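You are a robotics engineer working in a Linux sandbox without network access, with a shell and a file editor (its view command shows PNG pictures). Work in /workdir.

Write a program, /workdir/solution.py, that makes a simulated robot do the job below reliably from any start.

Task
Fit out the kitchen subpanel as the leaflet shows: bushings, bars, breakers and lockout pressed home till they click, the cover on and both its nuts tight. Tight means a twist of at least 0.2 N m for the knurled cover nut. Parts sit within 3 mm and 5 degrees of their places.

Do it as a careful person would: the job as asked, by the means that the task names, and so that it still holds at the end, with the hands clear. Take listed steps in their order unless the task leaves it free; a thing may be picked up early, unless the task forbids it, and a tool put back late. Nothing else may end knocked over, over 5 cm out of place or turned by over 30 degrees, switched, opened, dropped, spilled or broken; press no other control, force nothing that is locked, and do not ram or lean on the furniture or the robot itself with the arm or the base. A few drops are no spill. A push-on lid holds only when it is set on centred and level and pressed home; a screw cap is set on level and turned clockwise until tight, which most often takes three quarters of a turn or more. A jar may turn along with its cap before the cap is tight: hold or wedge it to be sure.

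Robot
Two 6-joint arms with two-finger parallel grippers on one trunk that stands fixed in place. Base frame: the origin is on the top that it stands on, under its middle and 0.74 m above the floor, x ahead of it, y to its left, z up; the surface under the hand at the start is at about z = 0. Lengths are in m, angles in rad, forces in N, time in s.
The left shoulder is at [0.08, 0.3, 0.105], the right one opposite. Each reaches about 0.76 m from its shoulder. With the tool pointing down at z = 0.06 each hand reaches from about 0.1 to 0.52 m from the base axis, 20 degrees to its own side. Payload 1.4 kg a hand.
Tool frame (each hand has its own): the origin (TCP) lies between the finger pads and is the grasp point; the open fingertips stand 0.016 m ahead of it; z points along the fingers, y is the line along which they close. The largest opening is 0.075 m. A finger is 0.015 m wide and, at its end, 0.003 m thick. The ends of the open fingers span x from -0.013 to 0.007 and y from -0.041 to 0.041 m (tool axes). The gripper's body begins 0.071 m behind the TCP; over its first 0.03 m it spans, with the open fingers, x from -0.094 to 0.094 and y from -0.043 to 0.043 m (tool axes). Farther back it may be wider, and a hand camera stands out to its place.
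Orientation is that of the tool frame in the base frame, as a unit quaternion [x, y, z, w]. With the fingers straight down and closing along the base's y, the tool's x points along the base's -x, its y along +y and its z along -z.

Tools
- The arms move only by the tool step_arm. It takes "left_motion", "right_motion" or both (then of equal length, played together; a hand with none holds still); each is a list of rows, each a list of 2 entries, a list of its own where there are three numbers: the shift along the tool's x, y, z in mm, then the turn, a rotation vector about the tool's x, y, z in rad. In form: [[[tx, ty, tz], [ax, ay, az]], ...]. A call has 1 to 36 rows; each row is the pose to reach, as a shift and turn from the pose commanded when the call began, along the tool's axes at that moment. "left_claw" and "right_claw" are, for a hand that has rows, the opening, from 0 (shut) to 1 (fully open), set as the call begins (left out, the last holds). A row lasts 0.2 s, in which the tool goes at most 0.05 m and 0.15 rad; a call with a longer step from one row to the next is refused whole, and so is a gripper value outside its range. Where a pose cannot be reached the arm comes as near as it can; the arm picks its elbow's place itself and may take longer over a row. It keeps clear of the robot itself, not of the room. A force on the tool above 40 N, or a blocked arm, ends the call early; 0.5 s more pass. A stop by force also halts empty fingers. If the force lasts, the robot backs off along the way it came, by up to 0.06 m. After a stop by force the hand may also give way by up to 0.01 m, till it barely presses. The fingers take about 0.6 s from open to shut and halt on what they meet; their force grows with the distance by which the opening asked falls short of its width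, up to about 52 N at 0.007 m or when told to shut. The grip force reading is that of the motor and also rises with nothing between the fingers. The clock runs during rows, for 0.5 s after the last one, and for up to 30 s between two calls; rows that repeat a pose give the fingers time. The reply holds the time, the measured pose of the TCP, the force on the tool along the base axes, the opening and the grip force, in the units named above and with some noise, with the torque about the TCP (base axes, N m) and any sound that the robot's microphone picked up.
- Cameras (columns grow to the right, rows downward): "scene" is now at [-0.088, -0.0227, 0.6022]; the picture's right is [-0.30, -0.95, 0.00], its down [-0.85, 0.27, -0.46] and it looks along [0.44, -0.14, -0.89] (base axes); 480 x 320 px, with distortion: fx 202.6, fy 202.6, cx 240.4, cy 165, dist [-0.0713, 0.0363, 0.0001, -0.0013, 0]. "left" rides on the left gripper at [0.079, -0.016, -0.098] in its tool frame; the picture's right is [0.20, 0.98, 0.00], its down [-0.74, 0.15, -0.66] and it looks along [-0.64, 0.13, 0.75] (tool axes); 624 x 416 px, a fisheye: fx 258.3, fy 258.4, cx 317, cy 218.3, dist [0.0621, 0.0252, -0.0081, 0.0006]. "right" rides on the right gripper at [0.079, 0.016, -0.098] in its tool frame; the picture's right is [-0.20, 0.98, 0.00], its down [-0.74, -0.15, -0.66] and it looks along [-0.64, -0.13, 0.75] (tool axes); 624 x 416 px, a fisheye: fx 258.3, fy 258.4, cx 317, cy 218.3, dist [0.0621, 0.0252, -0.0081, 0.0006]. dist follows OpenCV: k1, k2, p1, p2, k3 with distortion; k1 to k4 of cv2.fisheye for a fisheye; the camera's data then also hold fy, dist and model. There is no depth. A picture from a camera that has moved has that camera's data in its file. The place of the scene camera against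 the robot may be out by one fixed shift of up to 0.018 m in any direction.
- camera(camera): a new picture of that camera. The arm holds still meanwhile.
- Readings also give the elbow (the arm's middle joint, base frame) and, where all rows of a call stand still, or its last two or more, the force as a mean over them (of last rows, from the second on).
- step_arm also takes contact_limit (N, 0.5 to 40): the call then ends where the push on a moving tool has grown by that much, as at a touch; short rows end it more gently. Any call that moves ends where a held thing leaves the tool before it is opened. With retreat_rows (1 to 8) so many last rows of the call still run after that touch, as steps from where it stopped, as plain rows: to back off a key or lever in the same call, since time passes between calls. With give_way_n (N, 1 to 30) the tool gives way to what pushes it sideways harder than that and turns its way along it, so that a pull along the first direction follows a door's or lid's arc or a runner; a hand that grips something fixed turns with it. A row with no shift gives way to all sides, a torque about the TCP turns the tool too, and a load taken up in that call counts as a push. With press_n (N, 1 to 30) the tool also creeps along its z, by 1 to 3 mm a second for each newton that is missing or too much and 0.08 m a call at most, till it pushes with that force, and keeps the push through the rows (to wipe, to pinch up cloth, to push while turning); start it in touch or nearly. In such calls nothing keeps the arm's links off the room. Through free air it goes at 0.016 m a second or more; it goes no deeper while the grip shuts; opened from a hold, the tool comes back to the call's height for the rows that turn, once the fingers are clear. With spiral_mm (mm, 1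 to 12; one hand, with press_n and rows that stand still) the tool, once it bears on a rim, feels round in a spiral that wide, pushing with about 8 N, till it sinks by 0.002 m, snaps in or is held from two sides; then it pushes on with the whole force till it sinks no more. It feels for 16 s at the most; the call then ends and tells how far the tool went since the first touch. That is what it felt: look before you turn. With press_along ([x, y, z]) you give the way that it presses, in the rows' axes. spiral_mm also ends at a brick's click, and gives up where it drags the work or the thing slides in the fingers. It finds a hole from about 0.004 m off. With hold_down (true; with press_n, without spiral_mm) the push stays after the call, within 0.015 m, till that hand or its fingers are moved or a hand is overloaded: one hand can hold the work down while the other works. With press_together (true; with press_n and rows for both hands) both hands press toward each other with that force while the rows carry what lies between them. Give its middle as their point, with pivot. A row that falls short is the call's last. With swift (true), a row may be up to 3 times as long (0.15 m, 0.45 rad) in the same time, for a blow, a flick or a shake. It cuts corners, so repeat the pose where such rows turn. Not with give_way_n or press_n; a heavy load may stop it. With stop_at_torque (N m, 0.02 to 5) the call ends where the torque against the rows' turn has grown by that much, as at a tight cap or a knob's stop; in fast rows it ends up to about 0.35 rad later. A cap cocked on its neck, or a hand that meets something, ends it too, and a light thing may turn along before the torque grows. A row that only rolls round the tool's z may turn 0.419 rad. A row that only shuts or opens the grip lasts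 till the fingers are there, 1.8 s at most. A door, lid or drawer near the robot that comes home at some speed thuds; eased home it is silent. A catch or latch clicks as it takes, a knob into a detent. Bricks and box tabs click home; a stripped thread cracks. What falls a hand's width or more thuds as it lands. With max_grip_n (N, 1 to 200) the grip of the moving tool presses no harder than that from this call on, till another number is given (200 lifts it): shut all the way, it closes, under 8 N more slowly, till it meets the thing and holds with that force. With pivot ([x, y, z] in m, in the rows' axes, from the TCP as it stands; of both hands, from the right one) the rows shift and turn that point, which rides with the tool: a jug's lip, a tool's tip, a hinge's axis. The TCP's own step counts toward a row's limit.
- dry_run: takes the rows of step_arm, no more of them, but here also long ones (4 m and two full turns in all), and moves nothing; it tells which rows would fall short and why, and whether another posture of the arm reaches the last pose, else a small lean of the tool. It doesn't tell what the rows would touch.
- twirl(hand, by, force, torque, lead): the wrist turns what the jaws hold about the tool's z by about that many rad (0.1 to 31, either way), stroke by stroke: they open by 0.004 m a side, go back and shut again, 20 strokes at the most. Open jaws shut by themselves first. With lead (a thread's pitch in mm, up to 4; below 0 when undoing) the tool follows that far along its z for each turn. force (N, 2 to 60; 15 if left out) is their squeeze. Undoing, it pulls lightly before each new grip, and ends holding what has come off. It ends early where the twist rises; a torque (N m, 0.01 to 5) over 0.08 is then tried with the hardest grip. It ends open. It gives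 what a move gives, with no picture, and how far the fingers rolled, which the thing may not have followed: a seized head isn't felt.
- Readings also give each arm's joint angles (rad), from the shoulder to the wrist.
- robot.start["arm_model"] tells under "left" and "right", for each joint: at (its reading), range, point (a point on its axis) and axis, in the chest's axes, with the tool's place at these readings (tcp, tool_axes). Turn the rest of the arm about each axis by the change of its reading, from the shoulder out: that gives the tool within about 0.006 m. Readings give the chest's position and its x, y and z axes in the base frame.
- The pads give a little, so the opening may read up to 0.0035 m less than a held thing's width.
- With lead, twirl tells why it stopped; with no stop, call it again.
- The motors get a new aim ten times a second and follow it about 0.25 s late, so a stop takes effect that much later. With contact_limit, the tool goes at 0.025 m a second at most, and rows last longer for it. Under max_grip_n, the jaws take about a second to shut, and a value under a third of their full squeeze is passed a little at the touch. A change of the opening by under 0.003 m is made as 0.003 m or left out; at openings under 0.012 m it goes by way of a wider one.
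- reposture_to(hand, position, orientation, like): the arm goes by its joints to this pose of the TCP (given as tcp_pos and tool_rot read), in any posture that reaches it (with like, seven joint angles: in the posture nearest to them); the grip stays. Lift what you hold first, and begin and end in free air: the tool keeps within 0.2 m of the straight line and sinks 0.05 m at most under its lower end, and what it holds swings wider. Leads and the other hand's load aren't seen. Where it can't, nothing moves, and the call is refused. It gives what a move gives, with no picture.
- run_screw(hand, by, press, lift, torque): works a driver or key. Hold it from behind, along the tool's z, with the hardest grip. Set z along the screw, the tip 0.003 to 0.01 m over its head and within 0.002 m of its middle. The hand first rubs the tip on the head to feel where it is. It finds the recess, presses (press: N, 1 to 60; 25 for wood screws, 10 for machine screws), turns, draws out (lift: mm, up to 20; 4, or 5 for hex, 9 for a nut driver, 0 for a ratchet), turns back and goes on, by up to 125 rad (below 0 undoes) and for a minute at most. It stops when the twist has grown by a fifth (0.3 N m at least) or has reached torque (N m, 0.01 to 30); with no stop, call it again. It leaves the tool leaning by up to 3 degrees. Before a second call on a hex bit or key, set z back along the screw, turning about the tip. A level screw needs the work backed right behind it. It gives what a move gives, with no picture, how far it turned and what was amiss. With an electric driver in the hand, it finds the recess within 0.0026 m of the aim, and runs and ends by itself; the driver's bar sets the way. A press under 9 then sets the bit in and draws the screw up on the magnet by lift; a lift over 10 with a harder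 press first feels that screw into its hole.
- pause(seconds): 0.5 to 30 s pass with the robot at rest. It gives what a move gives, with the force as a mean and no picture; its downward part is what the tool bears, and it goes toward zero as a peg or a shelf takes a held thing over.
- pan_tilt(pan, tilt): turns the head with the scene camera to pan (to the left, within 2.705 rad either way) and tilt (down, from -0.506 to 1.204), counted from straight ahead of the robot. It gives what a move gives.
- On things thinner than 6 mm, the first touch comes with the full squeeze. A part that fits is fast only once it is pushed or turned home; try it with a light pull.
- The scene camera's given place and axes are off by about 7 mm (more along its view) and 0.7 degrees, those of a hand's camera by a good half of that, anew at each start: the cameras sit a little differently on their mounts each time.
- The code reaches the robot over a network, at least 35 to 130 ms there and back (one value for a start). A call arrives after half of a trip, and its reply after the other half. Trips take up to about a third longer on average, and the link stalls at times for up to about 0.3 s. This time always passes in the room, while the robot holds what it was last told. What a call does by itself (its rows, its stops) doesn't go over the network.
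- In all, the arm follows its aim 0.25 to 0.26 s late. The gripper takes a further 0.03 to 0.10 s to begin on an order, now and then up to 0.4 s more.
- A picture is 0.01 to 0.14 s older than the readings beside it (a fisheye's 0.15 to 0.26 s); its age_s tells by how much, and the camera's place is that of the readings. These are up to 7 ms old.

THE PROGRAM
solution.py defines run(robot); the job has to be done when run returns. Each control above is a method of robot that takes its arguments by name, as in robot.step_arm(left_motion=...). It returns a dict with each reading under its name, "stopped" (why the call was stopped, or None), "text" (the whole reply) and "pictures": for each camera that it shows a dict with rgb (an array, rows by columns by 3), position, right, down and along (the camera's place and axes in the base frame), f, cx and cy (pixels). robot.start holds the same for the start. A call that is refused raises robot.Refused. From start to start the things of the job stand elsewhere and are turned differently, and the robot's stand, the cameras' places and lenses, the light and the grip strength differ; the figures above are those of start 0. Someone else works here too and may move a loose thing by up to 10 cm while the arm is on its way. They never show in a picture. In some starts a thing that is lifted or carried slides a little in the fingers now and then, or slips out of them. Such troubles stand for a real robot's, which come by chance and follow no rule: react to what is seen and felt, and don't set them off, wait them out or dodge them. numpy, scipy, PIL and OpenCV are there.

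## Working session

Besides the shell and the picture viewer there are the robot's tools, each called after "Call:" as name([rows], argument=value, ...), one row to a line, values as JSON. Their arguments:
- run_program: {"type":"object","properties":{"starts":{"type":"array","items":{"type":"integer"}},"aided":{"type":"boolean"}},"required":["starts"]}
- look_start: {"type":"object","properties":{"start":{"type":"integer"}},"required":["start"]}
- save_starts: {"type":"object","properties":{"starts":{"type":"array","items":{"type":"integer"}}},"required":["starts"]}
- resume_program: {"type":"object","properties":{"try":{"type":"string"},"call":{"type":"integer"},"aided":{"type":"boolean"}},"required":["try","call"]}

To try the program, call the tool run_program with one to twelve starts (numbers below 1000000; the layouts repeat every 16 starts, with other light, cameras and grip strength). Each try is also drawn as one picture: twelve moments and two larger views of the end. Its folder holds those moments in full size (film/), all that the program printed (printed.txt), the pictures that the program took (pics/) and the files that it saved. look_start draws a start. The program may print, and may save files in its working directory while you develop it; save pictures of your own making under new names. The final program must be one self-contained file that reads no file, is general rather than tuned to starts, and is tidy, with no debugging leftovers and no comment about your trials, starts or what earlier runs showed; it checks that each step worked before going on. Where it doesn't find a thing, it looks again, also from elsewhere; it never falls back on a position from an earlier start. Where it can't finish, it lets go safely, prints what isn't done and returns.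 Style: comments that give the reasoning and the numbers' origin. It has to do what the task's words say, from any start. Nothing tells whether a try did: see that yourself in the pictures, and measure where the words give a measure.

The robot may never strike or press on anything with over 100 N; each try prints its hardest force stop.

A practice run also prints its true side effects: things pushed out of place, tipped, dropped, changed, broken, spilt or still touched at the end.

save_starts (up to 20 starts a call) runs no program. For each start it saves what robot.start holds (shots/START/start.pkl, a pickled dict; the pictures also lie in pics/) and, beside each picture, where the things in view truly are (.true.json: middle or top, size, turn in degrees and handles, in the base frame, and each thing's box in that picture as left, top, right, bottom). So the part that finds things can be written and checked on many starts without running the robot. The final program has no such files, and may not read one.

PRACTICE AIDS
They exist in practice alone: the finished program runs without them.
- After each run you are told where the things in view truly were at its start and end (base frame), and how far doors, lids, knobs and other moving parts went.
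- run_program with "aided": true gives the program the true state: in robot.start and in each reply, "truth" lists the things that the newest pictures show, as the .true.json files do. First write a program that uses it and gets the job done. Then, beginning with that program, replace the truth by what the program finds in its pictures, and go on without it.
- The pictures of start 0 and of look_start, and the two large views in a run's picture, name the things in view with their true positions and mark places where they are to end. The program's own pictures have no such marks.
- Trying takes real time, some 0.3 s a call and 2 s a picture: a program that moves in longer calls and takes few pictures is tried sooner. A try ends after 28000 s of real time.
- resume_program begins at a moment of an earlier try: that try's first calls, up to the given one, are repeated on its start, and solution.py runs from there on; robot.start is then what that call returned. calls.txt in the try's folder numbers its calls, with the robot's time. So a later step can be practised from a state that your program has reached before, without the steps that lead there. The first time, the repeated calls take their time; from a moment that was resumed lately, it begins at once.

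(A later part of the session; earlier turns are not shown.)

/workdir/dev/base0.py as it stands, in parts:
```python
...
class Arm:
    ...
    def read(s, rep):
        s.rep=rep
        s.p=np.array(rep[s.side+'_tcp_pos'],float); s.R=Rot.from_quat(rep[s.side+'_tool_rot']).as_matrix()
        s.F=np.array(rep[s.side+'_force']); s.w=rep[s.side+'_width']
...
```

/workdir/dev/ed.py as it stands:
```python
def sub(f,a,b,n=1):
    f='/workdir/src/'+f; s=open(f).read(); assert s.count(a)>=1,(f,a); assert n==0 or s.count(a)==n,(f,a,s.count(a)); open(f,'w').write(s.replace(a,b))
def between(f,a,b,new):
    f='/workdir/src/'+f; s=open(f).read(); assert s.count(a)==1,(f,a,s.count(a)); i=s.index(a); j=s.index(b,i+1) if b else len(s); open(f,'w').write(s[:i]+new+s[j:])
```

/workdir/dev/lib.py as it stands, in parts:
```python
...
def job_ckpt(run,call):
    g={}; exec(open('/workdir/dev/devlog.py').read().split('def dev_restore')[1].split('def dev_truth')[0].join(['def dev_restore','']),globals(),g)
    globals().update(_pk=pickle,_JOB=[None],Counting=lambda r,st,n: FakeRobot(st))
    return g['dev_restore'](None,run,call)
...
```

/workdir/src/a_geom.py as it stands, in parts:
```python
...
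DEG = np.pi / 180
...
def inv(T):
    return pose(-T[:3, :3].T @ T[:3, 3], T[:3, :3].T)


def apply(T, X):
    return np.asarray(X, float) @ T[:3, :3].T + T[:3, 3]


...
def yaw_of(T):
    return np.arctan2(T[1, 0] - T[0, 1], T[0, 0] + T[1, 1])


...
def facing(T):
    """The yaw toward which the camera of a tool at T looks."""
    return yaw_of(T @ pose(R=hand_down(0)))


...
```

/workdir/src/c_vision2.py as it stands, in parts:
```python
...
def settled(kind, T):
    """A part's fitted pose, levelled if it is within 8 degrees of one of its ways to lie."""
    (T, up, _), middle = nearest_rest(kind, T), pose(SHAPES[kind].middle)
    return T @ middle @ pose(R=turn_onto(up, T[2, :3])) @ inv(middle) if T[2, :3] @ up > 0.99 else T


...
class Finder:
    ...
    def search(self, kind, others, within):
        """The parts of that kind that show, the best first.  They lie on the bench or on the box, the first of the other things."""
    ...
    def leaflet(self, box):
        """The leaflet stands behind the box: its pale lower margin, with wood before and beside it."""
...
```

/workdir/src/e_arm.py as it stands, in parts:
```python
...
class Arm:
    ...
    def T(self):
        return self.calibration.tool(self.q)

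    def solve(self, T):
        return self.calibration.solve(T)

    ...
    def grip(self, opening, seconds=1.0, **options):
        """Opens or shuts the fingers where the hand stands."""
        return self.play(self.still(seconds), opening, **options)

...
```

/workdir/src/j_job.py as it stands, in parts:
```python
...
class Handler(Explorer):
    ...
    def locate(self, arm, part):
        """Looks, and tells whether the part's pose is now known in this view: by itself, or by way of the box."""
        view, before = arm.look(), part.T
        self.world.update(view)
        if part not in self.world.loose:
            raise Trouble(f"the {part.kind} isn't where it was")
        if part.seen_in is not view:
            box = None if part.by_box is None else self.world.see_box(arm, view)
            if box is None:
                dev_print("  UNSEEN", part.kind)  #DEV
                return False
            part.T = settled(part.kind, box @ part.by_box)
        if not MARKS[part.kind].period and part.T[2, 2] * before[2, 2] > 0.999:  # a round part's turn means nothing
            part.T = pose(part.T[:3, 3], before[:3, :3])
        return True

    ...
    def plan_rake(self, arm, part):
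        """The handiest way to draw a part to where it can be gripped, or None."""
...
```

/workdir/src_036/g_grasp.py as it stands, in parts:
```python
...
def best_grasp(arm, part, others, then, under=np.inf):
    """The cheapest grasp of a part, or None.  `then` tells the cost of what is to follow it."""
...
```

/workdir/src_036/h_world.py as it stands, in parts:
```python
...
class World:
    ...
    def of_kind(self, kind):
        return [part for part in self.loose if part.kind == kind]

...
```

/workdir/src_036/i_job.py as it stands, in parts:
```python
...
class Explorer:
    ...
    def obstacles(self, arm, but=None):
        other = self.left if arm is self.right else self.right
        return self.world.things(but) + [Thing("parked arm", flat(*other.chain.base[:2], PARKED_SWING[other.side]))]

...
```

```bash
cd /workdir/dev && cat > t120.py <<'E'
from lib import *
for call in (472,658):
    job=job_ckpt('036_start239',call); w=job.world
    print(call,len(w.fitted),[(p.kind,p.T[:3,3].round(3)) for p in w.loose], w.box.T[:3,3], yaw_of(w.box.T)/DEG, w.leaflet.T[:3,3])
    for p in w.of_kind('nut'):
        for arm in job.arms:
            g=best_grasp(arm,p,job.obstacles(arm,p),ferrying)
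            print(p.T[:3,3],apply(inv(w.box.T),p.T[:3,3]),arm.side,g and (g.cost,g.grip.x,g.grip.play,np.arccos(-g.hold[2,2]),facing(p.T@g.hold)/DEG))
            if not g and p.T[0,3]<0.5:
                t=time.time(); r=job.plan_rake(arm,p); print('   rake',r and (r.cost,r.way,r.opening,arm.solve(r.T)),time.time()-t)
E
python t120.py
```

```text
472 12 [('cover', array([0.324, 0.162, 0.003])), ('nut', array([ 0.608,  0.069, -0.   ])), ('blue', array([ 0.323, -0.475, -0.   ])), ('lockout', array([ 0.182, -0.521,  0.   ])), ('nut', array([ 0.446, -0.094, -0.   ]))] [ 0.332 -0.199  0.   ] -0.511210564532069 [ 0.53  -0.289  0.002]
[ 0.608  0.069 -0.   ] [ 0.274  0.27  -0.   ] right None
[ 0.608  0.069 -0.   ] [ 0.274  0.27  -0.   ] left (np.float64(1.30981685175405), 0, 8.0, np.float64(0.4999999999999999), np.float64(-30.000801277349716))
[ 0.446 -0.094 -0.   ] [ 0.113  0.106 -0.   ] right None
   rake None 5.878113269805908
[ 0.446 -0.094 -0.   ] [ 0.113  0.106 -0.   ] left None
   rake (np.float64(0.6790443710560702), array([ 0.  ,  0.06, -0.  ]), 0.075, array([-0.567,  0.772, -1.211,  1.329, -0.868,  0.966])) 11.687559843063354
658 15 [('lockout', array([ 0.182, -0.521,  0.   ])), ('nut', array([ 0.446, -0.094, -0.   ]))] [ 0.332 -0.199  0.   ] -0.511210564532069 [ 0.53  -0.289  0.002]
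[ 0.446 -0.094 -0.   ] [ 0.113  0.106 -0.   ] right None
   rake None 6.376802682876587
[ 0.446 -0.094 -0.   ] [ 0.113  0.106 -0.   ] left None
   rake (np.float64(1.0041212154972827), array([ 0.  ,  0.06, -0.  ]), 0.075, array([-0.567,  0.772, -1.211,  1.329, -0.868,  0.966])) 7.700732707977295
```

```bash
cd /workdir && grep -n "rake\|aside\|TROUBLE\|===== 1[345]" runs/031_start223/dev.txt | cut -c1-190; grep -l "rake" runs/0[23]*/dev.txt; sed -n 1,60p src/c_vision.py
```

```text
140:[354s p47 m131] TROUBLE the neutral isn't where it was
375:[911s p106 m433] ===== 13 cover cpu 134
395:[957s p112 m462] ===== 14 nut cpu 137
438:[1204s p122 m564] ===== 15 nut cpu 148
441:[1215s p123 m565]   aside [0.114 0.103 0.007] [0.112 0.106 0.002]
442:[1215s p123 m565]   rake left [ 0.443 -0.094  0.002] [-0.58  0.77 -1.14  1.16 -0.8   0.88] [0.001 0.027 0.018] 0.05 [ 0.    0.06 -0.  ] 1.1789529573009654
445:[1244s p125 m568] TROUBLE no nut is within reach
450:[1287s p129 m572]   aside [0.113 0.112 0.006] [0.113 0.108 0.   ]
451:[1287s p129 m572]   rake left [ 0.443 -0.092  0.   ] [-0.57  0.77 -1.16  1.17 -0.8   0.88] [0.001 0.027 0.018] 0.05 [ 0.    0.09 -0.  ] 1.0575447602461048
454:[1316s p131 m574] TROUBLE no nut is within reach
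459:[1364s p135 m578]   aside [0.113 0.112 0.005] [0.113 0.108 0.   ]
460:[1364s p135 m578]   rake left [ 0.443 -0.091  0.   ] [-0.57  0.77 -1.16  1.17 -0.81  0.88] [0.001 0.027 0.018] 0.05 [ 0.    0.09 -0.  ] 1.0537045667174436
464:[1404s p137 m587]   rake on [-0.7 -5.2  3.8] [-1.2  1.1  0.8]
465:[1409s p138 m588]   raked [ 2.5 74.6 -0.1] [ 5.3 -3.4  5.8]
runs/025_start114/dev.txt
runs/026_start204/dev.txt
runs/026_start207/dev.txt
runs/026_start211/dev.txt
runs/028_start209/dev.txt
runs/028_start212/dev.txt
runs/028_start213/dev.txt
runs/028_start220/dev.txt
runs/031_start223/dev.txt
runs/031_start225/dev.txt
runs/031_start228/dev.txt
runs/031_start229/dev.txt
runs/036_start236/dev.txt
runs/036_start239/dev.txt
runs/036_start241/dev.txt


# ----------------------------------------------------------------------------
# Seeing: a shape is laid over a picture and moved until its edges lie on the
# picture's edges.  That gives its pose against the camera to a few tenths of a
# millimetre, whatever the arm's readings are worth.
# ----------------------------------------------------------------------------

class Thing:
    """A shape at a pose in the base frame."""

    def __init__(self, kind, T, shape=None):
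        self.kind, self.T, self.shape = kind, T, shape or SHAPES[kind]
        self.seen_in = None  # the view that its pose comes from
        self.facing = 0.0    # how much better it has fitted this way round than turned about
        self.shunned = []    # poses of the hand from which it wasn't seen or wasn't got
        self.unsure = False  # it may have fallen over, so each look tries all the ways to lie
        self.by_box = None   # its pose in the box's axes, if it can only be seen from elsewhere

    def at(self, T):
        return Thing(self.kind, T, self.shape)

    @property
    def middle(self):
        return apply(self.T, self.shape.middle)

    @property
    def foot(self):
        return apply(self.T, self.shape.points)[:, 2].min()

    @property
    def tipped(self):
        return tilt_of(self.T) > 5 * DEG

    def distance(self, points):
        return self.shape.distance(apply(inv(self.T), points))


# share: how many of the edge points that should show were found; count: how many should show.
Fit = namedtuple("Fit", "T information share count")
Trace = namedtuple("Trace", "depth thing solid tint")


class View:
    """A picture, where its camera is believed to be, and which pixels the hand leaves free."""

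    def __init__(self, pic, place):
        self.lens, self.place = Lens(pic), place
        self.rgb = pic["rgb"].astype(np.float32)
        self.light = tint(cv2.GaussianBlur(self.rgb, (0, 0), 0.8))[..., 0]
        self.free = np.ones(self.rgb.shape[:2], np.uint8)
        if self.lens.fisheye:  # its picture is a disc as wide as the frame
            self.free = cv2.circle(0 * self.free, self.lens.c.round().astype(int), self.lens.size[0] // 2 - 6, 1, -1)

    def pixel(self, X):
        return self.lens.pixel(apply(inv(self.place), X))

    def rays(self, uv):
        return self.lens.ray(uv) @ self.place[:3, :3].T
```

```bash
cd /workdir && for f in $(grep -l "rake" runs/0{28,31,36}*/dev.txt); do echo "## $f"; grep "rake\|aside\|TROUBLE\|UNSEEN" $f | cut -c1-150 | head -12; done | grep -v "^--" | head -90; grep -n "def settled" -A14 src/*.py
```

```text
## runs/028_start209/dev.txt
[232s p30 m93]   rake right [ 0.132 -0.351 -0.002] [-0.76  1.49 -2.14 -0.01  0.39  1.12] [ 0.001 -0.002  0.018] 0 [ 0.016 -0.058 -0.   ] 0.15664834386
[275s p32 m100]   rake on [ -1.1   5.6 -13.7] [-0.2 -0.4 -0.2]
[278s p33 m101]   raked [  8.3 -40.7 -14.3] [-0.8  4.3  5.2]
[612s p73 m290] TROUBLE the white has slipped out
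## runs/028_start212/dev.txt
[1071s p116 m554]   rake left [0.676 0.031 0.   ] [-0.26  0.38 -0.51  1.19 -0.48  1.27] [0.001 0.04  0.018] 0.075 [-0.064  0.064 -0.   ] 0.73027259260
[1110s p118 m564]   rake on [ 3.9 -5.5  3.6] [ 2.4 -0.1  1. ]
[1115s p119 m565]   raked [-45.7  51.2  -0.6] [ 5.9 -3.1  7. ]
## runs/028_start213/dev.txt
[569s p68 m286] TROUBLE the fingers missed the white
[645s p76 m316] TROUBLE the white has slipped out
[1177s p120 m583]   rake left [ 0.664  0.026 -0.007] [-0.28  0.35 -0.45  1.02 -0.42  1.25] [0.001 0.027 0.018] 0.05 [-0.064  0.064 -0.   ] 0.731206872
[1202s p122 m593]   rake on [ 6.8 -5.1  3.4] [ 1.6 -0.6  0.5]
[1206s p123 m594]   raked [-42.5  48.9  -0.1] [ 5.2 -3.3  6.2]
## runs/028_start220/dev.txt
[1041s p104 m532]   rake left [ 0.673  0.018 -0.007] [-0.27  0.37 -0.47  1.08 -0.47  1.29] [0.001 0.027 0.018] 0.05 [-0.064  0.064 -0.   ] 0.740460883
[1069s p106 m542]   rake on [ 7.1 -8.   3. ] [-5.9  1.4 -0.2]
[1074s p107 m543]   raked [-41.4  47.   -0.7] [ 6.2 -2.1  7.4]
## runs/031_start223/dev.txt
[354s p47 m131] TROUBLE the neutral isn't where it was
[1215s p123 m565]   aside [0.114 0.103 0.007] [0.112 0.106 0.002]
[1215s p123 m565]   rake left [ 0.443 -0.094  0.002] [-0.58  0.77 -1.14  1.16 -0.8   0.88] [0.001 0.027 0.018] 0.05 [ 0.    0.06 -0.  ] 1.178952957300
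[1244s p125 m568] TROUBLE no nut is within reach
[1287s p129 m572]   aside [0.113 0.112 0.006] [0.113 0.108 0.   ]
[1287s p129 m572]   rake left [ 0.443 -0.092  0.   ] [-0.57  0.77 -1.16  1.17 -0.8   0.88] [0.001 0.027 0.018] 0.05 [ 0.    0.09 -0.  ] 1.057544760246
[1316s p131 m574] TROUBLE no nut is within reach
[1364s p135 m578]   aside [0.113 0.112 0.005] [0.113 0.108 0.   ]
[1364s p135 m578]   rake left [ 0.443 -0.091  0.   ] [-0.57  0.77 -1.16  1.17 -0.81  0.88] [0.001 0.027 0.018] 0.05 [ 0.    0.09 -0.  ] 1.053704566717
[1404s p137 m587]   rake on [-0.7 -5.2  3.8] [-1.2  1.1  0.8]
[1409s p138 m588]   raked [ 2.5 74.6 -0.1] [ 5.3 -3.4  5.8]
## runs/031_start225/dev.txt
[256s p30 m99]   rake right [ 0.132 -0.35  -0.001] [-0.75  1.49 -2.14 -0.01  0.4   1.12] [ 0.001 -0.002  0.018] 0 [ 0.016 -0.058 -0.   ] 0.15682350402
[301s p32 m106]   rake on [ -3.9   6.7 -11.1] [0.8 0.4 0.2]
[305s p33 m107]   raked [  6.2 -41.1 -11. ] [-2.2  3.8  5. ]
[483s p67 m227] TROUBLE the neutral doesn't go in
[644s p90 m319]   UNSEEN main
[649s p91 m320] TROUBLE the main isn't where it was
## runs/031_start228/dev.txt
[1099s p112 m515]   rake left [ 0.678  0.024 -0.003] [-0.27  0.39 -0.55  1.22 -0.45  1.3 ] [0.001 0.04  0.018] 0.075 [-0.064  0.064 -0.   ] 0.73686027
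[1136s p114 m522]   rake on [ 5.1 -4.9  4.5] [-0.7  0.   0.7]
[1141s p115 m523]   raked [-43.4  50.4   0.6] [ 5.3 -3.4  6.5]
## runs/031_start229/dev.txt
[584s p67 m292] TROUBLE the blue has slipped out
[664s p76 m340] TROUBLE the fingers missed the white
[1196s p120 m610]   rake left [ 0.662  0.024 -0.006] [-0.28  0.38 -0.5   1.05 -0.41  1.26] [0.001 0.027 0.018] 0.05 [-0.064  0.064 -0.   ] 0.733683447
[1220s p122 m619]   rake on [ 3.5 -5.8  4.7] [1.2 0.2 0.8]
[1225s p123 m620]   raked [-46.2  48.4   0.8] [ 4.6 -2.8  5.1]
## runs/036_start236/dev.txt
[1073s p103 m539]   rake left [ 0.673  0.019 -0.008] [-0.26  0.35 -0.45  1.07 -0.47  1.29] [0.001 0.027 0.018] 0.05 [-0.064  0.064 -0.   ] 0.740077509
[1103s p105 m549]   rake on [ 6.3 -5.1  3.4] [-2.6  1.2  1.1]
[1108s p106 m550]   raked [-43.1  49.3  -1. ] [ 5.8 -2.6  5.7]
## runs/036_start239/dev.txt
[1150s p115 m545]   aside [0.114 0.106 0.003] [0.113 0.107 0.   ]
[1150s p115 m545]   rake left [ 0.446 -0.093  0.   ] [-0.56  0.77 -1.21  1.33 -0.87  0.96] [0.001 0.04  0.018] 0.075 [ 0.    0.09 -0.  ] 1.02572981786
[1185s p116 m547]   rake left [ 0.443 -0.094 -0.003] [-0.6   0.84 -1.3   1.38 -0.84  0.6 ] [0.001 0.04  0.018] 0.075 [ 0.    0.09 -0.  ] 1.69940069996
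[1217s p117 m548] TROUBLE no nut is within reach
[1274s p121 m552]   aside [0.115 0.119 0.019] [0.114 0.117 0.015]
[1274s p121 m552]   rake left [ 0.447 -0.083  0.015] [-0.56  0.79 -1.14  1.12 -0.81  0.88] [0.001 0.027 0.018] 0.05 [ 0.    0.09 -0.  ] 3.229718335921
[1294s p122 m553] TROUBLE no nut is within reach
[1332s p126 m557]   aside [0.115 0.109 0.005] [0.113 0.106 0.   ]
[1332s p126 m557]   rake left [ 0.446 -0.094  0.   ] [-0.57  0.77 -1.21  1.33 -0.87  0.96] [0.001 0.04  0.018] 0.075 [ 0.    0.06 -0.  ] 1.03418111269
[1359s p127 m558] TROUBLE no nut is within reach
[1401s p131 m562]   aside [ 0.112  0.106 -0.003] [0.113 0.108 0.   ]
[1401s p131 m562]   rake left [ 0.446 -0.092  0.   ] [-0.56  0.77 -1.21  1.33 -0.87  0.96] [0.001 0.04  0.018] 0.075 [ 0.    0.09 -0.  ] 1.02438630269
## runs/036_start241/dev.txt
[272s p36 m94]   rake right [ 0.131 -0.35  -0.002] [-0.76  1.49 -2.14 -0.01  0.39  1.14] [ 0.001 -0.002  0.018] 0 [ 0.016 -0.058 -0.   ] 0.15851031072
[316s p38 m102]   rake on [ -3.3   6.  -11.1] [-0.3 -0.9 -1.5]
[320s p39 m103]   raked [  7.3 -42.  -13.7] [-1.4  3.6  5.6]
[499s p73 m235] TROUBLE the neutral doesn't go in
[563s p82 m280] TROUBLE the neutral isn't home
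[597s p86 m284] TROUBLE the neutral can't be gripped where it is
[630s p89 m287]   aside [-0.025  0.051  0.004] [-0.025  0.051  0.004]
[630s p89 m287] TROUBLE no neutral is within reach
[835s p103 m303] TROUBLE no neutral is to be seen
[1019s p118 m320] TROUBLE the neutral isn't where it was
[1153s p132 m335] TROUBLE no neutral is to be seen
[1244s p139 m342]   aside [0.089 0.101 0.059] [0.089 0.101 0.059]
src/c_vision2.py:60:def settled(kind, T):
src/c_vision2.py-61-    """A part's fitted pose, levelled if it is within 8 degrees of one of its ways to lie."""
src/c_vision2.py-62-    (T, up, _), middle = nearest_rest(kind, T), pose(SHAPES[kind].middle)
src/c_vision2.py-63-    return T @ middle @ pose(R=turn_onto(up, T[2, :3])) @ inv(middle) if T[2, :3] @ up > 0.99 else T
src/c_vision2.py-64-
src/c_vision2.py-65-
src/c_vision2.py-66-def across(middle, way):
src/c_vision2.py-67-    return np.array([[np.add(middle, (0, y, 0)) + np.multiply(way, s) for s in np.linspace(-7.2, 7.2, 15)] for y in np.linspace(-17, 17, 9)]) * MM
src/c_vision2.py-68-
src/c_vision2.py-69-
src/c_vision2.py-70-# Upside down, a bushing or a lockout has nearly the same outline, but shows a dark groove where it should be plain.
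src/c_vision2.py-71-# For each face that tells: its normal, lines across it, whether it has a groove, and the depth in log brightness
src/c_vision2.py-72-# that lies midway between what plain and grooved faces show.
src/c_vision2.py-73-TELLING = dict(bushing=[(UP, np.array([np.linspace((7, 0, 21.3), (14.3, 0, 21.3), 12) @ rot(UP * a * DEG) for a in range(0, 360, 20)]) * MM, False, 0.033)],
src/c_vision2.py-74-               lockout=[(UP * s, across((0, 0, 10 + 10 * s), (1, 0, 0)), s < 0, 0.18) for s in (1, -1)]
```

```bash
cd /workdir && sed -n 95,216p src/d_body.py; cat src/e_arm.py
```

```text
    points = []
    for z, back, front, inner, outer in np.linspace(a, b, 2 + int(np.abs(a - b).max() / spacing)):
        xs, ys = np.linspace(back, front, 2 + int((front - back) / spacing)), np.linspace(inner, outer, 2 + int((outer - inner) / spacing))
        points += [(x, y, z) for x in xs for y in ys if x in (xs[0], xs[-1]) or y in (ys[0], ys[-1])]
    return np.array(points)


SEEN_SKIN = [skin_between(a, b, 8 * MM) for a, b in zip(FINGER, FINGER[1:])]
FELT_SKIN = [skin_between(a, b, s * MM) for a, b, s in zip(FELT_FINGER, FELT_FINGER[1:], (4, 6, 9, 14))]


def finger_points(opening, skin=FELT_SKIN):
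    return [(piece + (0, opening / 2, 0)) * (1, side, 1) for side in (-1, 1) for piece in skin]


def finger_outline(opening):
    """Points and directions round the fingers' ends, as their own camera sees them."""
    z, back, front, inner, outer = FINGER[:3].T
    loop = np.vstack([np.c_[front, outer, z][::-1], [(front[0], 0, z[0])], np.c_[back, inner, z]])
    points, directions = [], []
    for side in (-1, 1):
        corners = (loop + (0, opening / 2, 0)) * (1, side, 1)
        for a, b, n, part in zip(corners, corners[1:], (20, 14, 1, 5, 14, 10), (1, 1, 1, 1, 1, 0.6)):
            points.append(a + np.outer((np.arange(n) + 0.5) / n * part, b - a))
            directions.append(np.tile(side * unit(b - a), (n, 1)))
    return np.vstack(points), np.vstack(directions)


def hand_spheres(opening, camera):
    """The hand in tool axes as rows of centre and radius: fingers, slide, motor, camera and its stick."""
    groups = [(np.vstack(finger_points(opening)), 0.0), (SLIDE, 0.013),
              (np.array([(-0.044, 0, z) for z in (-0.11, -0.14)]), 0.04),
              (camera[None, :3, 3] - 0.008 * camera[:3, 2], 0.021),
              (np.linspace(camera[:3, 3] - 0.03 * camera[:3, 2], (-0.03, 0, -0.13), 5), 0.012)]
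    return np.vstack([np.c_[centres, np.full(len(centres), r)] for centres, r in groups])


def placed(T, spheres):
    return np.c_[apply(T, spheres[:, :3]), spheres[:, 3]]


def clearance(spheres, things, enough=0.03):
    """The least distance from the spheres to the things, up to `enough`."""
    least = enough
    for thing in things:
        local = apply(inv(thing.T), spheres[:, :3])
        near = (np.abs(local - thing.shape.middle) - thing.shape.half).max(1) - spheres[:, 3] < least
        if near.any():
            least = min(least, (thing.shape.distance(local[near]) - spheres[near, 3]).min())
    return least


class Calibration:
    """What lies between an arm's readings and where it truly is.  It is fitted to sightings of the
    box, which is screwed to the bench, and of the arm's own fingers."""

    # What to expect before any sighting, and the sigmas.  The cameras' are those given; the others are
    # measured: nearly all of the stated 2 to 6 degrees is in the wrist, and the sag is the same in both arms.
    EXPECTED = np.r_[np.zeros(6), np.array([-0.4, 0, -1.1, -0.8]) * DEG, np.zeros(9)]
    SPREAD = np.r_[np.array([1, 0.8, 0.8, 2.5, 2.5, 2.5]) * DEG,  # each joint's offset
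                   np.full(4, 0.6 * DEG),                         # four joints' sag under the arm's weight
                   spread_of(3, 1.5, 1, 1)[:3],                   # a shift of the whole; the sigma is that of drift()
                   spread_of(5, 5, 0.4, 0.4)]                     # the camera's shift and turn on its mount
    UNEXPLAINED = spread_of(0.5, 0.5, 0.15, 0.15)  # what this model leaves over in one sighting

    def __init__(self, chain, camera):
        self.chain, self.given_camera = chain, camera
        self.values, self.spread = self.EXPECTED.copy(), self.SPREAD.copy()
        self.ahead = chain.solve(pose(chain.base + (0.31, 0, 0.05), hand_down(0)))
        self.sightings, self.fingers = [], None

    def _error(self, q, values):
        rise, slope, lean = np.cumsum(q[1:4])
        levers = (0, math.cos(rise) + math.cos(slope) - 1, math.cos(slope) + math.sin(lean) / 2 - 1,
                  math.sin(lean) * math.cos(q[4]), math.sin(q[4]) * math.cos(lean), 0)
        return values[:6] + np.r_[0, values[6:10], 0] * levers

    def tool(self, q, values=None):
        """Where the tool is when the joints read q."""
        values = self.values if values is None else values
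        return shifted(self.chain.tool(q + self._error(q, values)), values[10:13])

    def solve(self, T):
        """What the joints read when the tool is at T."""
        true = self.chain.solve(shifted(T, -self.values[10:13]))
        return true - self._error(true - self._error(true, self.values), self.values)

    def drift(self, values=None):
        """How far the tool is from its reading straight ahead of the shoulder, where the readings are truest."""
        return (self.tool(self.ahead, values) - self.chain.tool(self.ahead))[:3, 3]

    def camera(self, values=None):
        """The camera in tool axes."""
        return moved(self.given_camera, (self.values if values is None else values)[13:])

    def note_box(self, q, view, fit):
        """Keeps one sighting: the box as the camera saw it with the joints at q."""
        seen = inv(view.place) @ fit.T
        self.sightings.append((q, seen, self._weight(seen, fit.information, self.UNEXPLAINED)))

    def note_fingers(self, view, fit):
        seen = inv(view.place) @ fit.T
        self.fingers = (seen, self._weight(seen, fit.information, self.UNEXPLAINED / 3))

    @staticmethod
    def _weight(seen, information, noise):
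        """Turns a twist at the camera into errors of unit size."""
        R, p = seen[:3, :3], seen[:3, 3]
        to_camera = np.block([[R, np.cross(p, R.T).T], [np.zeros((3, 3)), R]])
        covariance = to_camera @ np.linalg.inv(information + np.eye(6)) @ to_camera.T + np.diag(noise ** 2)
        return np.linalg.inv(np.linalg.cholesky(covariance))

    def refit(self, box):
        def errors(values):
            camera = self.camera(values)
            rows = [w @ twist_to(self.tool(q, values) @ camera, box @ inv(seen)) for q, seen, w in self.sightings[-40:]]
            rows = [row / (1 + row @ row / 20) ** 0.25 for row in rows]  # a bad sighting must not pull hard
            if self.fingers:
                rows.append(self.fingers[1] @ twist_to(camera, inv(self.fingers[0])))
            return np.concatenate(rows + [(np.r_[values[:10], self.drift(values), values[13:]] - self.EXPECTED) / self.spread])

        self.values = least_squares(errors, self.values, x_scale=self.SPREAD, method="lm", ftol=1e-3).x


# ----------------------------------------------------------------------------
# Moving an arm.  All poses here are true poses; the calibration turns them into readings.
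# ----------------------------------------------------------------------------

class Trouble(Exception):
    """A step didn't go as planned.  The job looks again and retries."""


def ramp(rows):
    """Fractions of a way that would take `rows` rows at full speed, begun and ended gently."""
    for n in itertools.count(1):
        steps = np.minimum(np.minimum(np.arange(n), np.arange(n)[::-1]) + 0.7, 2.5) / 2.5
        if steps.sum() >= rows:
            return np.cumsum(steps) / steps.sum()


class Arm:
    ROW_SHIFT, ROW_TURN = 0.04, 0.13  # a little under what one row may do
    STIFFNESS = 3500.0                # N/m, as measured by pressing on the bench

    def __init__(self, robot, side):
        self.robot, self.side, start = robot, side, robot.start
        self.chain = Chain(start["arm_model"][side], np.array(start["chest position"]))
        self.snapped = False  # whether the part at work was last heard to snap home, not to pop out
        self.take(start)
        self.aim = self.reading  # the pose last commanded, from which rows are counted
        self.calibration = Calibration(self.chain, inv(self.reading) @ camera_place(start["pictures"][side]))
        self.bias = np.zeros(6)  # added to the joints' aims against their friction
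        self.held = self.grasp = None  # the thing in the fingers, in tool axes, and how it was taken
        self.as_gripped = None         # its pose and its edges at the moment of the grip
        self.aim_guessed = False

    def take(self, reply):
        turn = Rotation.from_quat(reply[self.side + "_tool_rot"]).as_matrix()
        self.reading = pose(reply[self.side + "_tcp_pos"], turn)
        self.q = self.chain.solve(self.reading)
        self.opening, self.force = reply[self.side + "_width"], np.array(reply[self.side + "_force"])
        self.reply = reply
        self.listen(reply)

    def listen(self, reply):
        for sound in re.findall("snap|click|pop", " ".join(re.findall("^heard.*", reply.get("text", ""), re.M))):
            self.snapped = sound != "pop"

    @property
    def T(self):
        return self.calibration.tool(self.q)

    def solve(self, T):
        return self.calibration.solve(T)

    def slack(self, T):
        return self.chain.slack(self.solve(T))

    def own_room(self, q, opening):
        """The hand's room by its own arm: as the controller reckons it from the readings, and as it truly is."""
        read = self.chain.own_room(q, opening)
        return read if read > 0.03 else min(read, self.chain.own_room(self.chain.solve(self.calibration.tool(q)), opening))

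    def look(self):
        reply = self.robot.camera(camera=self.side)
        self.listen(reply)
        if "heard" in reply["text"]: dev_print("  note camera", reply["text"])  #DEV
        pic = reply["pictures"][self.side]
        view = self.view_of(pic)
        dev_picture(self, pic, view)  #DEV
        return view

    def view_of(self, pic, q=None):
        """The picture as taken from here, or as it would be with the joints at q and the fingers open."""
        T, opening = (self.T, self.opening) if q is None else (self.calibration.tool(q), FULL_OPENING)
        view = View(pic, T @ self.calibration.camera())
        for points in finger_points(opening, SEEN_SKIN) + [np.vstack([SLIDE + (0.01, 0, 0.018), SLIDE - (0, 0, 0.04)])]:
            view.hide(apply(T, points))
        return view

    def find_fingers(self, view):
        """Measures how the camera sits by the dark outline of the empty fingers."""
        P, D = finger_outline(self.opening)
        view = copy.copy(view)
        view.place = self.calibration.given_camera

        def outline(T):
            normals = view.normals(apply(T, P), D @ T[:3, :3].T)[1]
            return P, normals, np.tile((0.7, 0.0, 0.0), (len(P), 1)), np.ones(len(P))

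        fits = [view.adjust(pose(np.array(shift) * MM), spread_of(6, 6, 0.4, 0.4), outline, (16, 10, 6, 4, 2, 2))
                for shift in ((0, 0, 0), (5, 0, 0), (-5, 0, 0), (0, 5, 0), (0, -5, 0))]
        return view, max(fits, key=lambda fit: fit.share)

    def play(self, joints, opening=None, **options):
        """Runs through rows of joint angles.  Returns why it was stopped, or None."""
        if min(map(self.chain.slack, joints)) < min(-0.1, self.chain.slack(self.chain.solve(self.aim)) - 0.05):
            raise Trouble("the way is out of reach")
        poses, most = [self.aim], np.array([0.048, 0.145]) * (3 if options.get("swift") else 1)
        for T in map(self.chain.tool, joints):  # a step that is too long for one row is cut up
            last = poses[-1]
            n = math.ceil(max(1, *np.linalg.norm(twist_to(last, T).reshape(2, 3), axis=1) / most))
            poses += [blend(last, T, (k + 1) / n) for k in range(n)]
        for first in range(1, len(poses), 36):
            twists = [twist_to(self.aim, T) for T in poses[first:first + 36]]
            arguments = {self.side + "_motion": [[list(t[:3] / MM), list(t[3:])] for t in twists], **options}
            if opening is not None:
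                arguments[self.side + "_claw"] = float(np.clip(opening / FULL_OPENING, 0, 1))
            try:
                self.take(self.robot.step_arm(**arguments))
            except self.robot.Refused as why:
                raise Trouble(f"a move was refused: {why}")
            self.aim = poses[first + len(twists) - 1]
            dev_move(self, arguments)  #DEV
            if self.reply["stopped"] or "out of reach" in self.reply["text"]:
                self.aim, self.bias, self.aim_guessed = self.reading, np.zeros(6), False
                return self.reply["stopped"] or "out of reach"
        return None

    def rows_through(self, waypoints, pace=1.0):
        """Rows from the present aim through joint angles, slowing at each."""
        rows, a = [], self.chain.solve(self.aim)
        for b in waypoints:
            poses = [self.chain.tool(q) for q in np.linspace(a, b, 7)]
            steps = np.array([twist_to(A, B) for A, B in zip(poses, poses[1:])]) * 6
            shift, turn = np.linalg.norm(steps[:, :3], axis=1).max(), np.linalg.norm(steps[:, 3:], axis=1).max()
            rows += [a + f * (b - a) for f in ramp(max(shift / self.ROW_SHIFT / pace, turn / self.ROW_TURN))]
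            a = b
        return rows

    def rows_to(self, T, pace=0.4):
        """Rows along the straight line to a pose."""
        start = self.calibration.tool(self.chain.solve(self.aim) - self.bias)
        way = twist_to(start, T)
        rows = max(norm(way[:3]) / self.ROW_SHIFT / pace, norm(way[3:]) / self.ROW_TURN)
        return [self.solve(blend(start, T, f)) + self.bias for f in ramp(rows)]

    def free_move(self, rows, opening=None, rest=1):
        """A move that should touch nothing.  If it is stopped, the arm goes back the way it came.
        Close to its own body the controller may leave it a few mm short, which does no harm."""
        way = np.array([self.q] + rows)
        stopped = self.play(rows + rows[-1:] * rest, opening)
        if stopped and "left the tool" in stopped:  # it may lie on the way back
            raise Trouble(f"the {self.held.kind} has slipped out")
        if stopped and (stopped != "out of reach" or norm(twist_to(self.chain.tool(rows[-1]), self.reading)[:3]) > 10 * MM):
            self.play(list(way[np.abs(way - self.q).max(1).argmin()::-1]))
            raise Trouble(f"the {self.side} arm was stopped: {stopped}")
        # The commanded turn is known, and with it the wrist's lag.  The other joints lag by under 9 mm in free air.
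        q = self.chain.solve(pose(self.reading[:3, 3], self.aim[:3, :3]))
        aim = pose(self.chain.tool(np.r_[self.q[:3], q[1:4].sum() - self.q[1:3].sum(), q[4:]])[:3, 3], self.aim[:3, :3])
        if self.aim_guessed or norm(twist_to(self.aim, aim)[:3]) > 9 * MM and norm(self.force) < 15:
            self.aim, self.aim_guessed = aim, False

    def follow(self, waypoints, opening=None, pace=1.0):
        self.bias = np.zeros(6)
        self.free_move(self.rows_through(waypoints, pace), opening)

    def line(self, T, opening=None, pace=0.4, rest=1):
        self.free_move(self.rows_to(T, pace), opening, rest)

    def settle(self, T, point=(0, 0, 0), within=0.7 * MM):
        """Friction leaves the joints a few mrad short, so their aims are nudged until the given
        point of the tool stands where it should.  Height matters less than place.  A nudge ends
        anywhere within a mm or two, so the fewer are left, the less is asked."""
        for k in range(6):
            off = (apply(T, point) - apply(self.T, point)) * (1, 1, 0.6)
            if norm(off) < within + k * 0.15 * MM and norm(twist_to(self.T, T)[3:]) < (0.7 + k * 0.15) * DEG:
                break
            self.bias = np.clip(self.bias + 0.8 * (self.solve(T) - self.q), -0.02, 0.02)
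            self.line(T, rest=0)

    def still(self, seconds):
        return [self.chain.solve(self.aim)] * round(seconds / 0.2)

    def grip(self, opening, seconds=1.0, **options):
        """Opens or shuts the fingers where the hand stands."""
        return self.play(self.still(seconds), opening, **options)

    def press(self, force, rows, down=-UP, **options):
        """Plays the rows while the tool creeps along `down` till it pushes with that force."""
        along = self.chain.tool(rows[0])[:3, :3].T @ down
        if not self.play(rows, press_n=force, press_along=list(along), **options):
            # The creep stays in the commanded pose, by an amount that isn't told.
            sunk = (self.reading[:3, 3] - self.aim[:3, 3]) @ down + max(0, -self.force @ down) / self.STIFFNESS
            self.aim, self.aim_guessed = shifted(self.aim, down * sunk), True

    def nudge(self, shift, **options):
        """Moves the aim, and with it the push if the tool is against something."""
        return self.play([self.chain.solve(shifted(self.aim, shift * f)) for f in (0.4, 0.8, 1, 1)], **options)

    def touch(self, force, most=0.0, down=-UP):
        """Lets the tool creep till it bears on something with that force, or has gone `most` and more.
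        In free air it goes at least 1.5 mm a second for each newton."""
        first, seconds = self.reading[:3, 3] @ down, np.clip(most / MM / 3 / force + 0.6, 1.2, 3.0)
        while True:
            before = self.reading[:3, 3] @ down
            self.press(force, self.still(seconds), down)
            now = self.reading[:3, 3] @ down
            if now - before < 0.7 * MM * force * seconds or now - first > most:
                break
            seconds = 1.0
        # A stop at a touch makes the measured pose the commanded one.  That takes all strain off the
        # hand, so that it doesn't spring aside when it lets go.
        self.nudge(3 * MM * down, contact_limit=1)

    def spheres(self, q, hand):
        """The whole arm at the joint angles q, given the hand's spheres in tool axes."""
        return np.vstack([placed(self.calibration.tool(q), hand), self.chain.spheres(q)])

    def hand(self, opening=None, held=None):
        """The hand's spheres, with those of a thing in it."""
        hand = hand_spheres(self.opening if opening is None else opening, self.calibration.camera())
        if held is None:
            return hand
        points = apply(held.T, held.shape.points[::2])
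        return np.vstack([hand, np.c_[points, np.zeros(len(points))]])
```

```bash
cd /workdir/dev && cat > /tmp/p1.py <<'E'
from ed import *
sub('j_job.py','''            part.T = settled(part.kind, box @ part.by_box)
''','''            part.T = settled(part.kind, self.world.box.T @ part.by_box)
            arm.calibration.values[10:13] += (self.world.box.T @ part.by_box - box @ part.by_box)[:3, 3]  # the box stands fast
''',1)
E
PYTHONPATH=. python /tmp/p1.py; cd ..; cat > /tmp/side.py <<'E'
import re,glob,sys
for d in sorted(glob.glob('/workdir/runs/0[234]*')):
    if int(d.split('/')[-1][:3])<26: continue
    try: L=open(d+'/dev.txt').read().split('\n')
    except: continue
    last=None
    for i,l in enumerate(L):
        m=re.search(r'pick (\w+) (\w+) (\d+) .* cost ([\d.]+) lean ([\d.]+) ([\d.]+)',l)
        if m: last=m
        if last and ('gripped' in l or 'TROUBLE' in l):
            if float(last.group(6))>0.05:
                nxt=next((x for x in L[i:] if 'TROUBLE' in x or 'DONE' in x),'')
                hold=next((x for x in L[i:i+3] if 'hold' in x),'')
                print(d.split('/')[-1],last.groups(),l.split(']',1)[1][:60],hold.split(']',1)[-1][:60],'|',nxt.split(']',1)[-1][:50])
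            last=None
E
python /tmp/side.py
```

```text
026_start200 ('right', 'ground', '21', '1.22', '0.6', '0.1')    gripped 8.9 10.4 [-0.3 -0.2  1.5] [-5.4 -1.8 -1.4]      hold 0.93 105 [-2.2 -0.5 -0.1 -0.4  0.   0.3] |  TROUBLE the ground isn't seen in the fingers
026_start201 ('left', 'ground', '21', '1.33', '0.0', '0.1')    gripped 9.0 10.4 [ 0.1 -0.1  0.3] [ 2.6 -0.6  1.9]      hold 0.76 84 [ 0.2  0.5  0.2 -0.  -0.6  0.3] |    DONE ground in place 1
026_start207 ('right', 'neutral', '21', '1.27', '0.4', '0.2')    gripped 8.8 10.4 [-0.3  0.8  1.5] [3.6 2.1 0.3]      hold 0.93 95 [-1.2 -0.7  0.7 -0.3  0.7  0.1] |    DONE neutral in place 1
026_start208 ('left', 'ground', '21', '1.57', '0.0', '0.2')    gripped 9.1 10.4 [ 0.1 -0.1  1.7] [ 3.8 -1.6 -0.5]      hold 0.75 75 [ 1.   0.6  0.1 -0.  -0.6  0.2] |    DONE ground in place 1
026_start210 ('right', 'ground', '21', '1.4', '0.5', '0.2')    gripped 8.6 10.4 [2.5 1.7 4.5] [-5.6 -4.7 -0.4]      hold 0.56 123 [ 1.3  0.8 -0.2 -0.2 -0.1 -0. ] |  TROUBLE the ground isn't seen in the fingers
028_start209 ('right', 'neutral', '21', '1.51', '0.3', '0.3')    gripped 8.7 10.4 [0.6 0.  1.2] [ 4.6  2.9 -0.2]      hold 0.78 90 [-0.6 -0.6  0.3  0.5  0.2  0.1] |    DONE neutral in place 1
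028_start211 ('right', 'neutral', '21', '0.75', '0.2', '0.1')    gripped 9.0 10.4 [-0.6 -0.7 -0. ] [5.4 2.5 0.2]      hold 0.79 16 [-0.   0.2 -0.1 -0.1 -0.   0.2] |    DONE neutral in place 1
028_start212 ('right', 'neutral', '21', '1.22', '0.3', '0.2')    gripped 8.7 10.4 [ 1.1 -0.2  3.1] [-6.7 -3.7 -1.3]      hold 0.83 103 [-0.8 -0.4 -0.1 -0.6 -0.1 -0. ] |    DONE neutral in place 1
028_start212 ('left', 'ground', '21', '1.38', '0.0', '0.1')    gripped 9.2 10.4 [-1.5 -0.5 -1.6] [ 5.8 -3.3  0.4]      hold 0.77 84 [ 1.1  0.4  0.  -0.1 -0.3  0.1] |    DONE ground in place 1
028_start213 ('right', 'neutral', '21', '1.29', '0.0', '0.3')    gripped 9.1 10.4 [ 0.8 -0.3  0.7] [4.9 2.5 0.9]      hold 0.91 82 [-0.7 -0.2  0.2 -0.1 -0.4  0.2] |    DONE neutral in place 1
028_start214 ('right', 'neutral', '21', '0.86', '0.2', '0.1')    gripped 8.8 10.4 [0.2 1.  2.4] [-4.7 -1.9  0.1]      hold 0.57 99 [-1.1  1.2  0.2 -0.  -0.3  0.2] |    DONE neutral in place 1
028_start217 ('left', 'ground', '21', '1.27', '0.0', '0.1')    gripped 9.3 10.4 [-1.  -0.2 -0.8] [ 5.1 -2.6  0.8]      hold 0.92 78 [-1.8  0.4 -0.3 -0.1 -0.5 -0.2] |    DONE ground in place 1
028_start218 ('right', 'neutral', '21', '0.86', '0.2', '0.1')    gripped 8.8 10.4 [2.5 2.4 7. ] [-5.1 -3.2 -1.7]      hold 0.56 67 [-0.7 -0.  -0.1  0.1 -0.2 -0.4] |  TROUBLE the neutral isn't home
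028_start221 ('left', 'ground', '21', '1.56', '0.0', '0.2')    gripped 9.0 10.4 [-0.2 -0.2  1.5] [ 5.  -0.5  0.4]      hold 0.7 87 [ 2.4  0.3  0.1  0.  -0.1  0.2] |    DONE ground in place 1
031_start223 ('right', 'neutral', '82', '1.46', '0.3', '0.3')  TROUBLE the neutral isn't where it was  |  TROUBLE the neutral isn't where it was
031_start224 ('left', 'ground', '21', '1.57', '0.0', '0.2')    gripped 9.0 10.4 [0.3 0.4 1.6] [-3.7  1.5 -0.7]      hold 0.74 85 [ 1.9  0.4 -0.3 -0.1 -0.6 -0. ] |    DONE ground in place 1
031_start225 ('right', 'neutral', '21', '1.51', '0.3', '0.3')    gripped 8.7 10.4 [1.9 1.  3.6] [-2.9 -2.1  0.5]      hold 0.48 106 [-1.3  1.1  0.  -0.2  0.3 -0.6] |  TROUBLE the neutral doesn't go in
031_start226 ('left', 'ground', '21', '1.55', '0.0', '0.2')    gripped 9.1 10.4 [ 1.3 -0.8  2.5] [-6.7  5.  -1.3]      hold 0.72 82 [-0.2  0.9 -0.   0.  -0.2 -0.2] |    DONE ground in place 1
031_start227 ('right', 'neutral', '21', '0.94', '0.1', '0.2')    gripped 8.8 10.4 [-0.4 -0.4 -0.4] [2.6 2.3 0.7]      hold 0.84 30 [ 0.7 -0.3 -0.  -0.2  0.1 -0.2] |    DONE neutral in place 1
031_start228 ('right', 'neutral', '21', '1.3', '0.0', '0.3')    gripped 8.8 10.4 [-0.1  1.1  2.9] [4.7 2.9 3. ]      hold 0.88 81 [ 1.3 -0.8  0.6  0.3 -0.7  0. ] |    DONE neutral in place 1
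031_start228 ('left', 'ground', '21', '1.26', '0.0', '0.1')    gripped 9.1 10.4 [-1.5  1.1 -1.6] [ 6.7 -2.8  2.2]      hold 0.78 78 [-1.9  0.2  0.4  0.  -0.6  0.3] |    DONE ground in place 1
031_start229 ('right', 'neutral', '21', '1.29', '0.0', '0.3')    gripped 9.0 10.4 [-0.5 -0.1 -0.4] [5.1 2.9 3. ]      hold 0.88 84 [ 0.1  0.1  0.2 -0.1 -0.6 -0. ] |    DONE neutral in place 1
031_start230 ('right', 'neutral', '21', '0.86', '0.2', '0.1')    gripped 8.8 10.4 [0.3 0.1 1.6] [-5.5 -2.  -1.6]      hold 0.58 90 [-0.3 -0.4 -0.1 -0.5  0.2 -0.1] |    DONE neutral in place 1
036_start1046 ('right', 'neutral', '21', '0.86', '0.2', '0.1')    gripped 8.8 10.4 [-0.4  0.3  0.2] [2.5 1.4 0.5]      hold 0.73 86 [-2.1 -0.2  0.7 -0.6 -0.8  0.1] |    DONE neutral in place 1
036_start233 ('left', 'ground', '21', '1.29', '0.0', '0.1')    gripped 9.2 10.4 [0.3 0.  1.7] [-4.4  1.6  0.2]      hold 0.8 83 [-0.8  0.3 -0.2 -0.1 -0.6 -0. ] |    DONE ground in place 1
036_start234 ('right', 'neutral', '21', '0.86', '0.2', '0.1')    gripped 9.0 10.4 [-0.5  0.6 -0.8] [2.  1.6 0.8]      hold 0.84 68 [ 1.4 -0.6  0.5 -0.1 -0.2 -0.2] |    DONE neutral in place 1
036_start240 ('left', 'ground', '21', '1.47', '0.2', '0.1')    gripped 9.2 10.4 [-0.7 -0.  -0.1] [ 7.1 -3.4 -0.2]      hold 0.67 70 [ 1.6  0.2  0.6 -0.2 -0.  -0. ] |    DONE ground in place 1
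036_start241 ('right', 'neutral', '21', '1.45', '0.5', '0.2')    gripped 8.7 10.4 [0.1 1.  0.6] [4.4 1.6 0.2]      hold 0.54 51 [-0.3 -0.9 -0.3 -0.1 -0.   0.1] |  TROUBLE the neutral doesn't go in
036_start242 ('left', 'ground', '21', '1.84', '0.0', '0.3')    gripped 8.8 10.4 [ 0.4 -1.1  2.8] [-1.5  0.6  0.6]      hold 0.78 70 [ 2.4  0.4  0.  -0.  -0.7  0.4] |    DONE ground in place 1
037_start225 ('right', 'neutral', '21', '1.51', '0.3', '0.3')    gripped 8.7 10.4 [ 0.7  0.6 -1.1] [5.8 3.8 1.9]      hold 0.7 66 [-1.2 -0.4 -0.2  0.4 -0.4 -0. ] |    DONE neutral in place 1
037_start240 ('left', 'ground', '21', '1.57', '0.0', '0.2')    gripped 8.8 10.4 [ 0.7 -0.4  1.1] [ 3.1 -0.6 -0.7]      hold 0.67 83 [-0.1  0.3 -0.1 -0.  -0.7  0.1] |    DONE ground in place 1
037_start241 ('right', 'neutral', '21', '1.51', '0.3', '0.3')    gripped 8.7 10.4 [1.1 1.4 0.6] [ 4.1  3.2 -0.1]      hold 0.79 69 [-1.6 -0.6  0.5  0.2  0.2 -0.1] |    DONE neutral in place 1
038_start240 ('right', 'neutral', '21', '0.93', '0.2', '0.1')    gripped 9.2 10.4 [-0.7 -0.6 -1.6] [6.6 3.8 1.5]      hold 0.98 58 [-1.5 -0.4 -0.4  0.  -0.3 -0.3] | 
038_start240 ('left', 'ground', '21', '1.53', '0.0', '0.2')    gripped 8.8 10.4 [-0.3 -0.5  1.9] [ 6.6 -1.2  1.4]      hold 0.69 85 [ 0.4  0.1 -0.1 -0.2 -0.9 -0.4] | 
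039_start225 ('right', 'neutral', '87', '1.51', '0.3', '0.3')  TROUBLE the neutral isn't where it was  |  TROUBLE the neutral isn't where it was
039_start240 ('right', 'neutral', '21', '0.96', '0.2', '0.1')    gripped 9.2 10.4 [0.1 0.3 0. ] [-4.6 -4.2  0.2]      hold 0.96 61 [ 0.8 -0.4  0.1 -0.  -0.5 -0.3] |  TROUBLE the neutral has slipped out
039_start240 ('left', 'ground', '21', '1.57', '0.0', '0.2')    gripped 8.8 10.4 [ 0.7 -0.1  2.6] [-3.5  2.1  0.2]      hold 0.71 86 [-0.6 -0.1  0.4  0.1 -0.2  0.2] |    DONE ground in place 1
039_start241 ('right', 'neutral', '21', '1.51', '0.3', '0.3')    gripped 0.0 10.4 [4.4 1.8 7.1] [-0.9 -1.1  1.2]  |  TROUBLE the fingers missed the neutral
039_start241 ('left', 'neutral', '21', '1.98', '0.78', '0.1')    gripped 10.5 10.4 [ 1.7 -1.5 -1.2] [-4.   1.4  2.7]      hold 0.41 61 [-0.5 -0.5 -0.6 -0.8 -0.  -0.7] |  TROUBLE the neutral isn't home
040_start226 ('left', 'ground', '21', '1.55', '0.0', '0.2')    gripped 9.0 10.4 [ 0.5 -0.   1.4] [-7.7  4.5 -1. ]      hold 0.73 85 [-0.   0.1 -0.2 -0.1 -0.4  0.1] |    DONE ground in place 1
040_start237 ('right', 'neutral', '21', '0.94', '0.0', '0.2')    gripped 9.0 10.4 [ 0.4  0.2 -0.1] [0.8 1.4 1.1]      hold 0.85 86 [ 2.2 -0.6 -0.4  0.1 -0.6  0.2] |    DONE neutral in place 1
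040_start241 ('right', 'neutral', '21', '1.51', '0.3', '0.3')    gripped 0.0 10.4 [5.7 2.3 8.5] [-0.6 -0.4  3. ]  |  TROUBLE the fingers missed the neutral
040_start243 ('left', 'neutral', '21', '1.34', '0.1', '0.1')    gripped 8.9 10.4 [1.3 0.2 1.4] [-3.6  2.5 -0.6]      hold 0.84 93 [ 0.7 -0.8  0.1  0.3 -0.5 -0.1] |    DONE neutral in place 1
```

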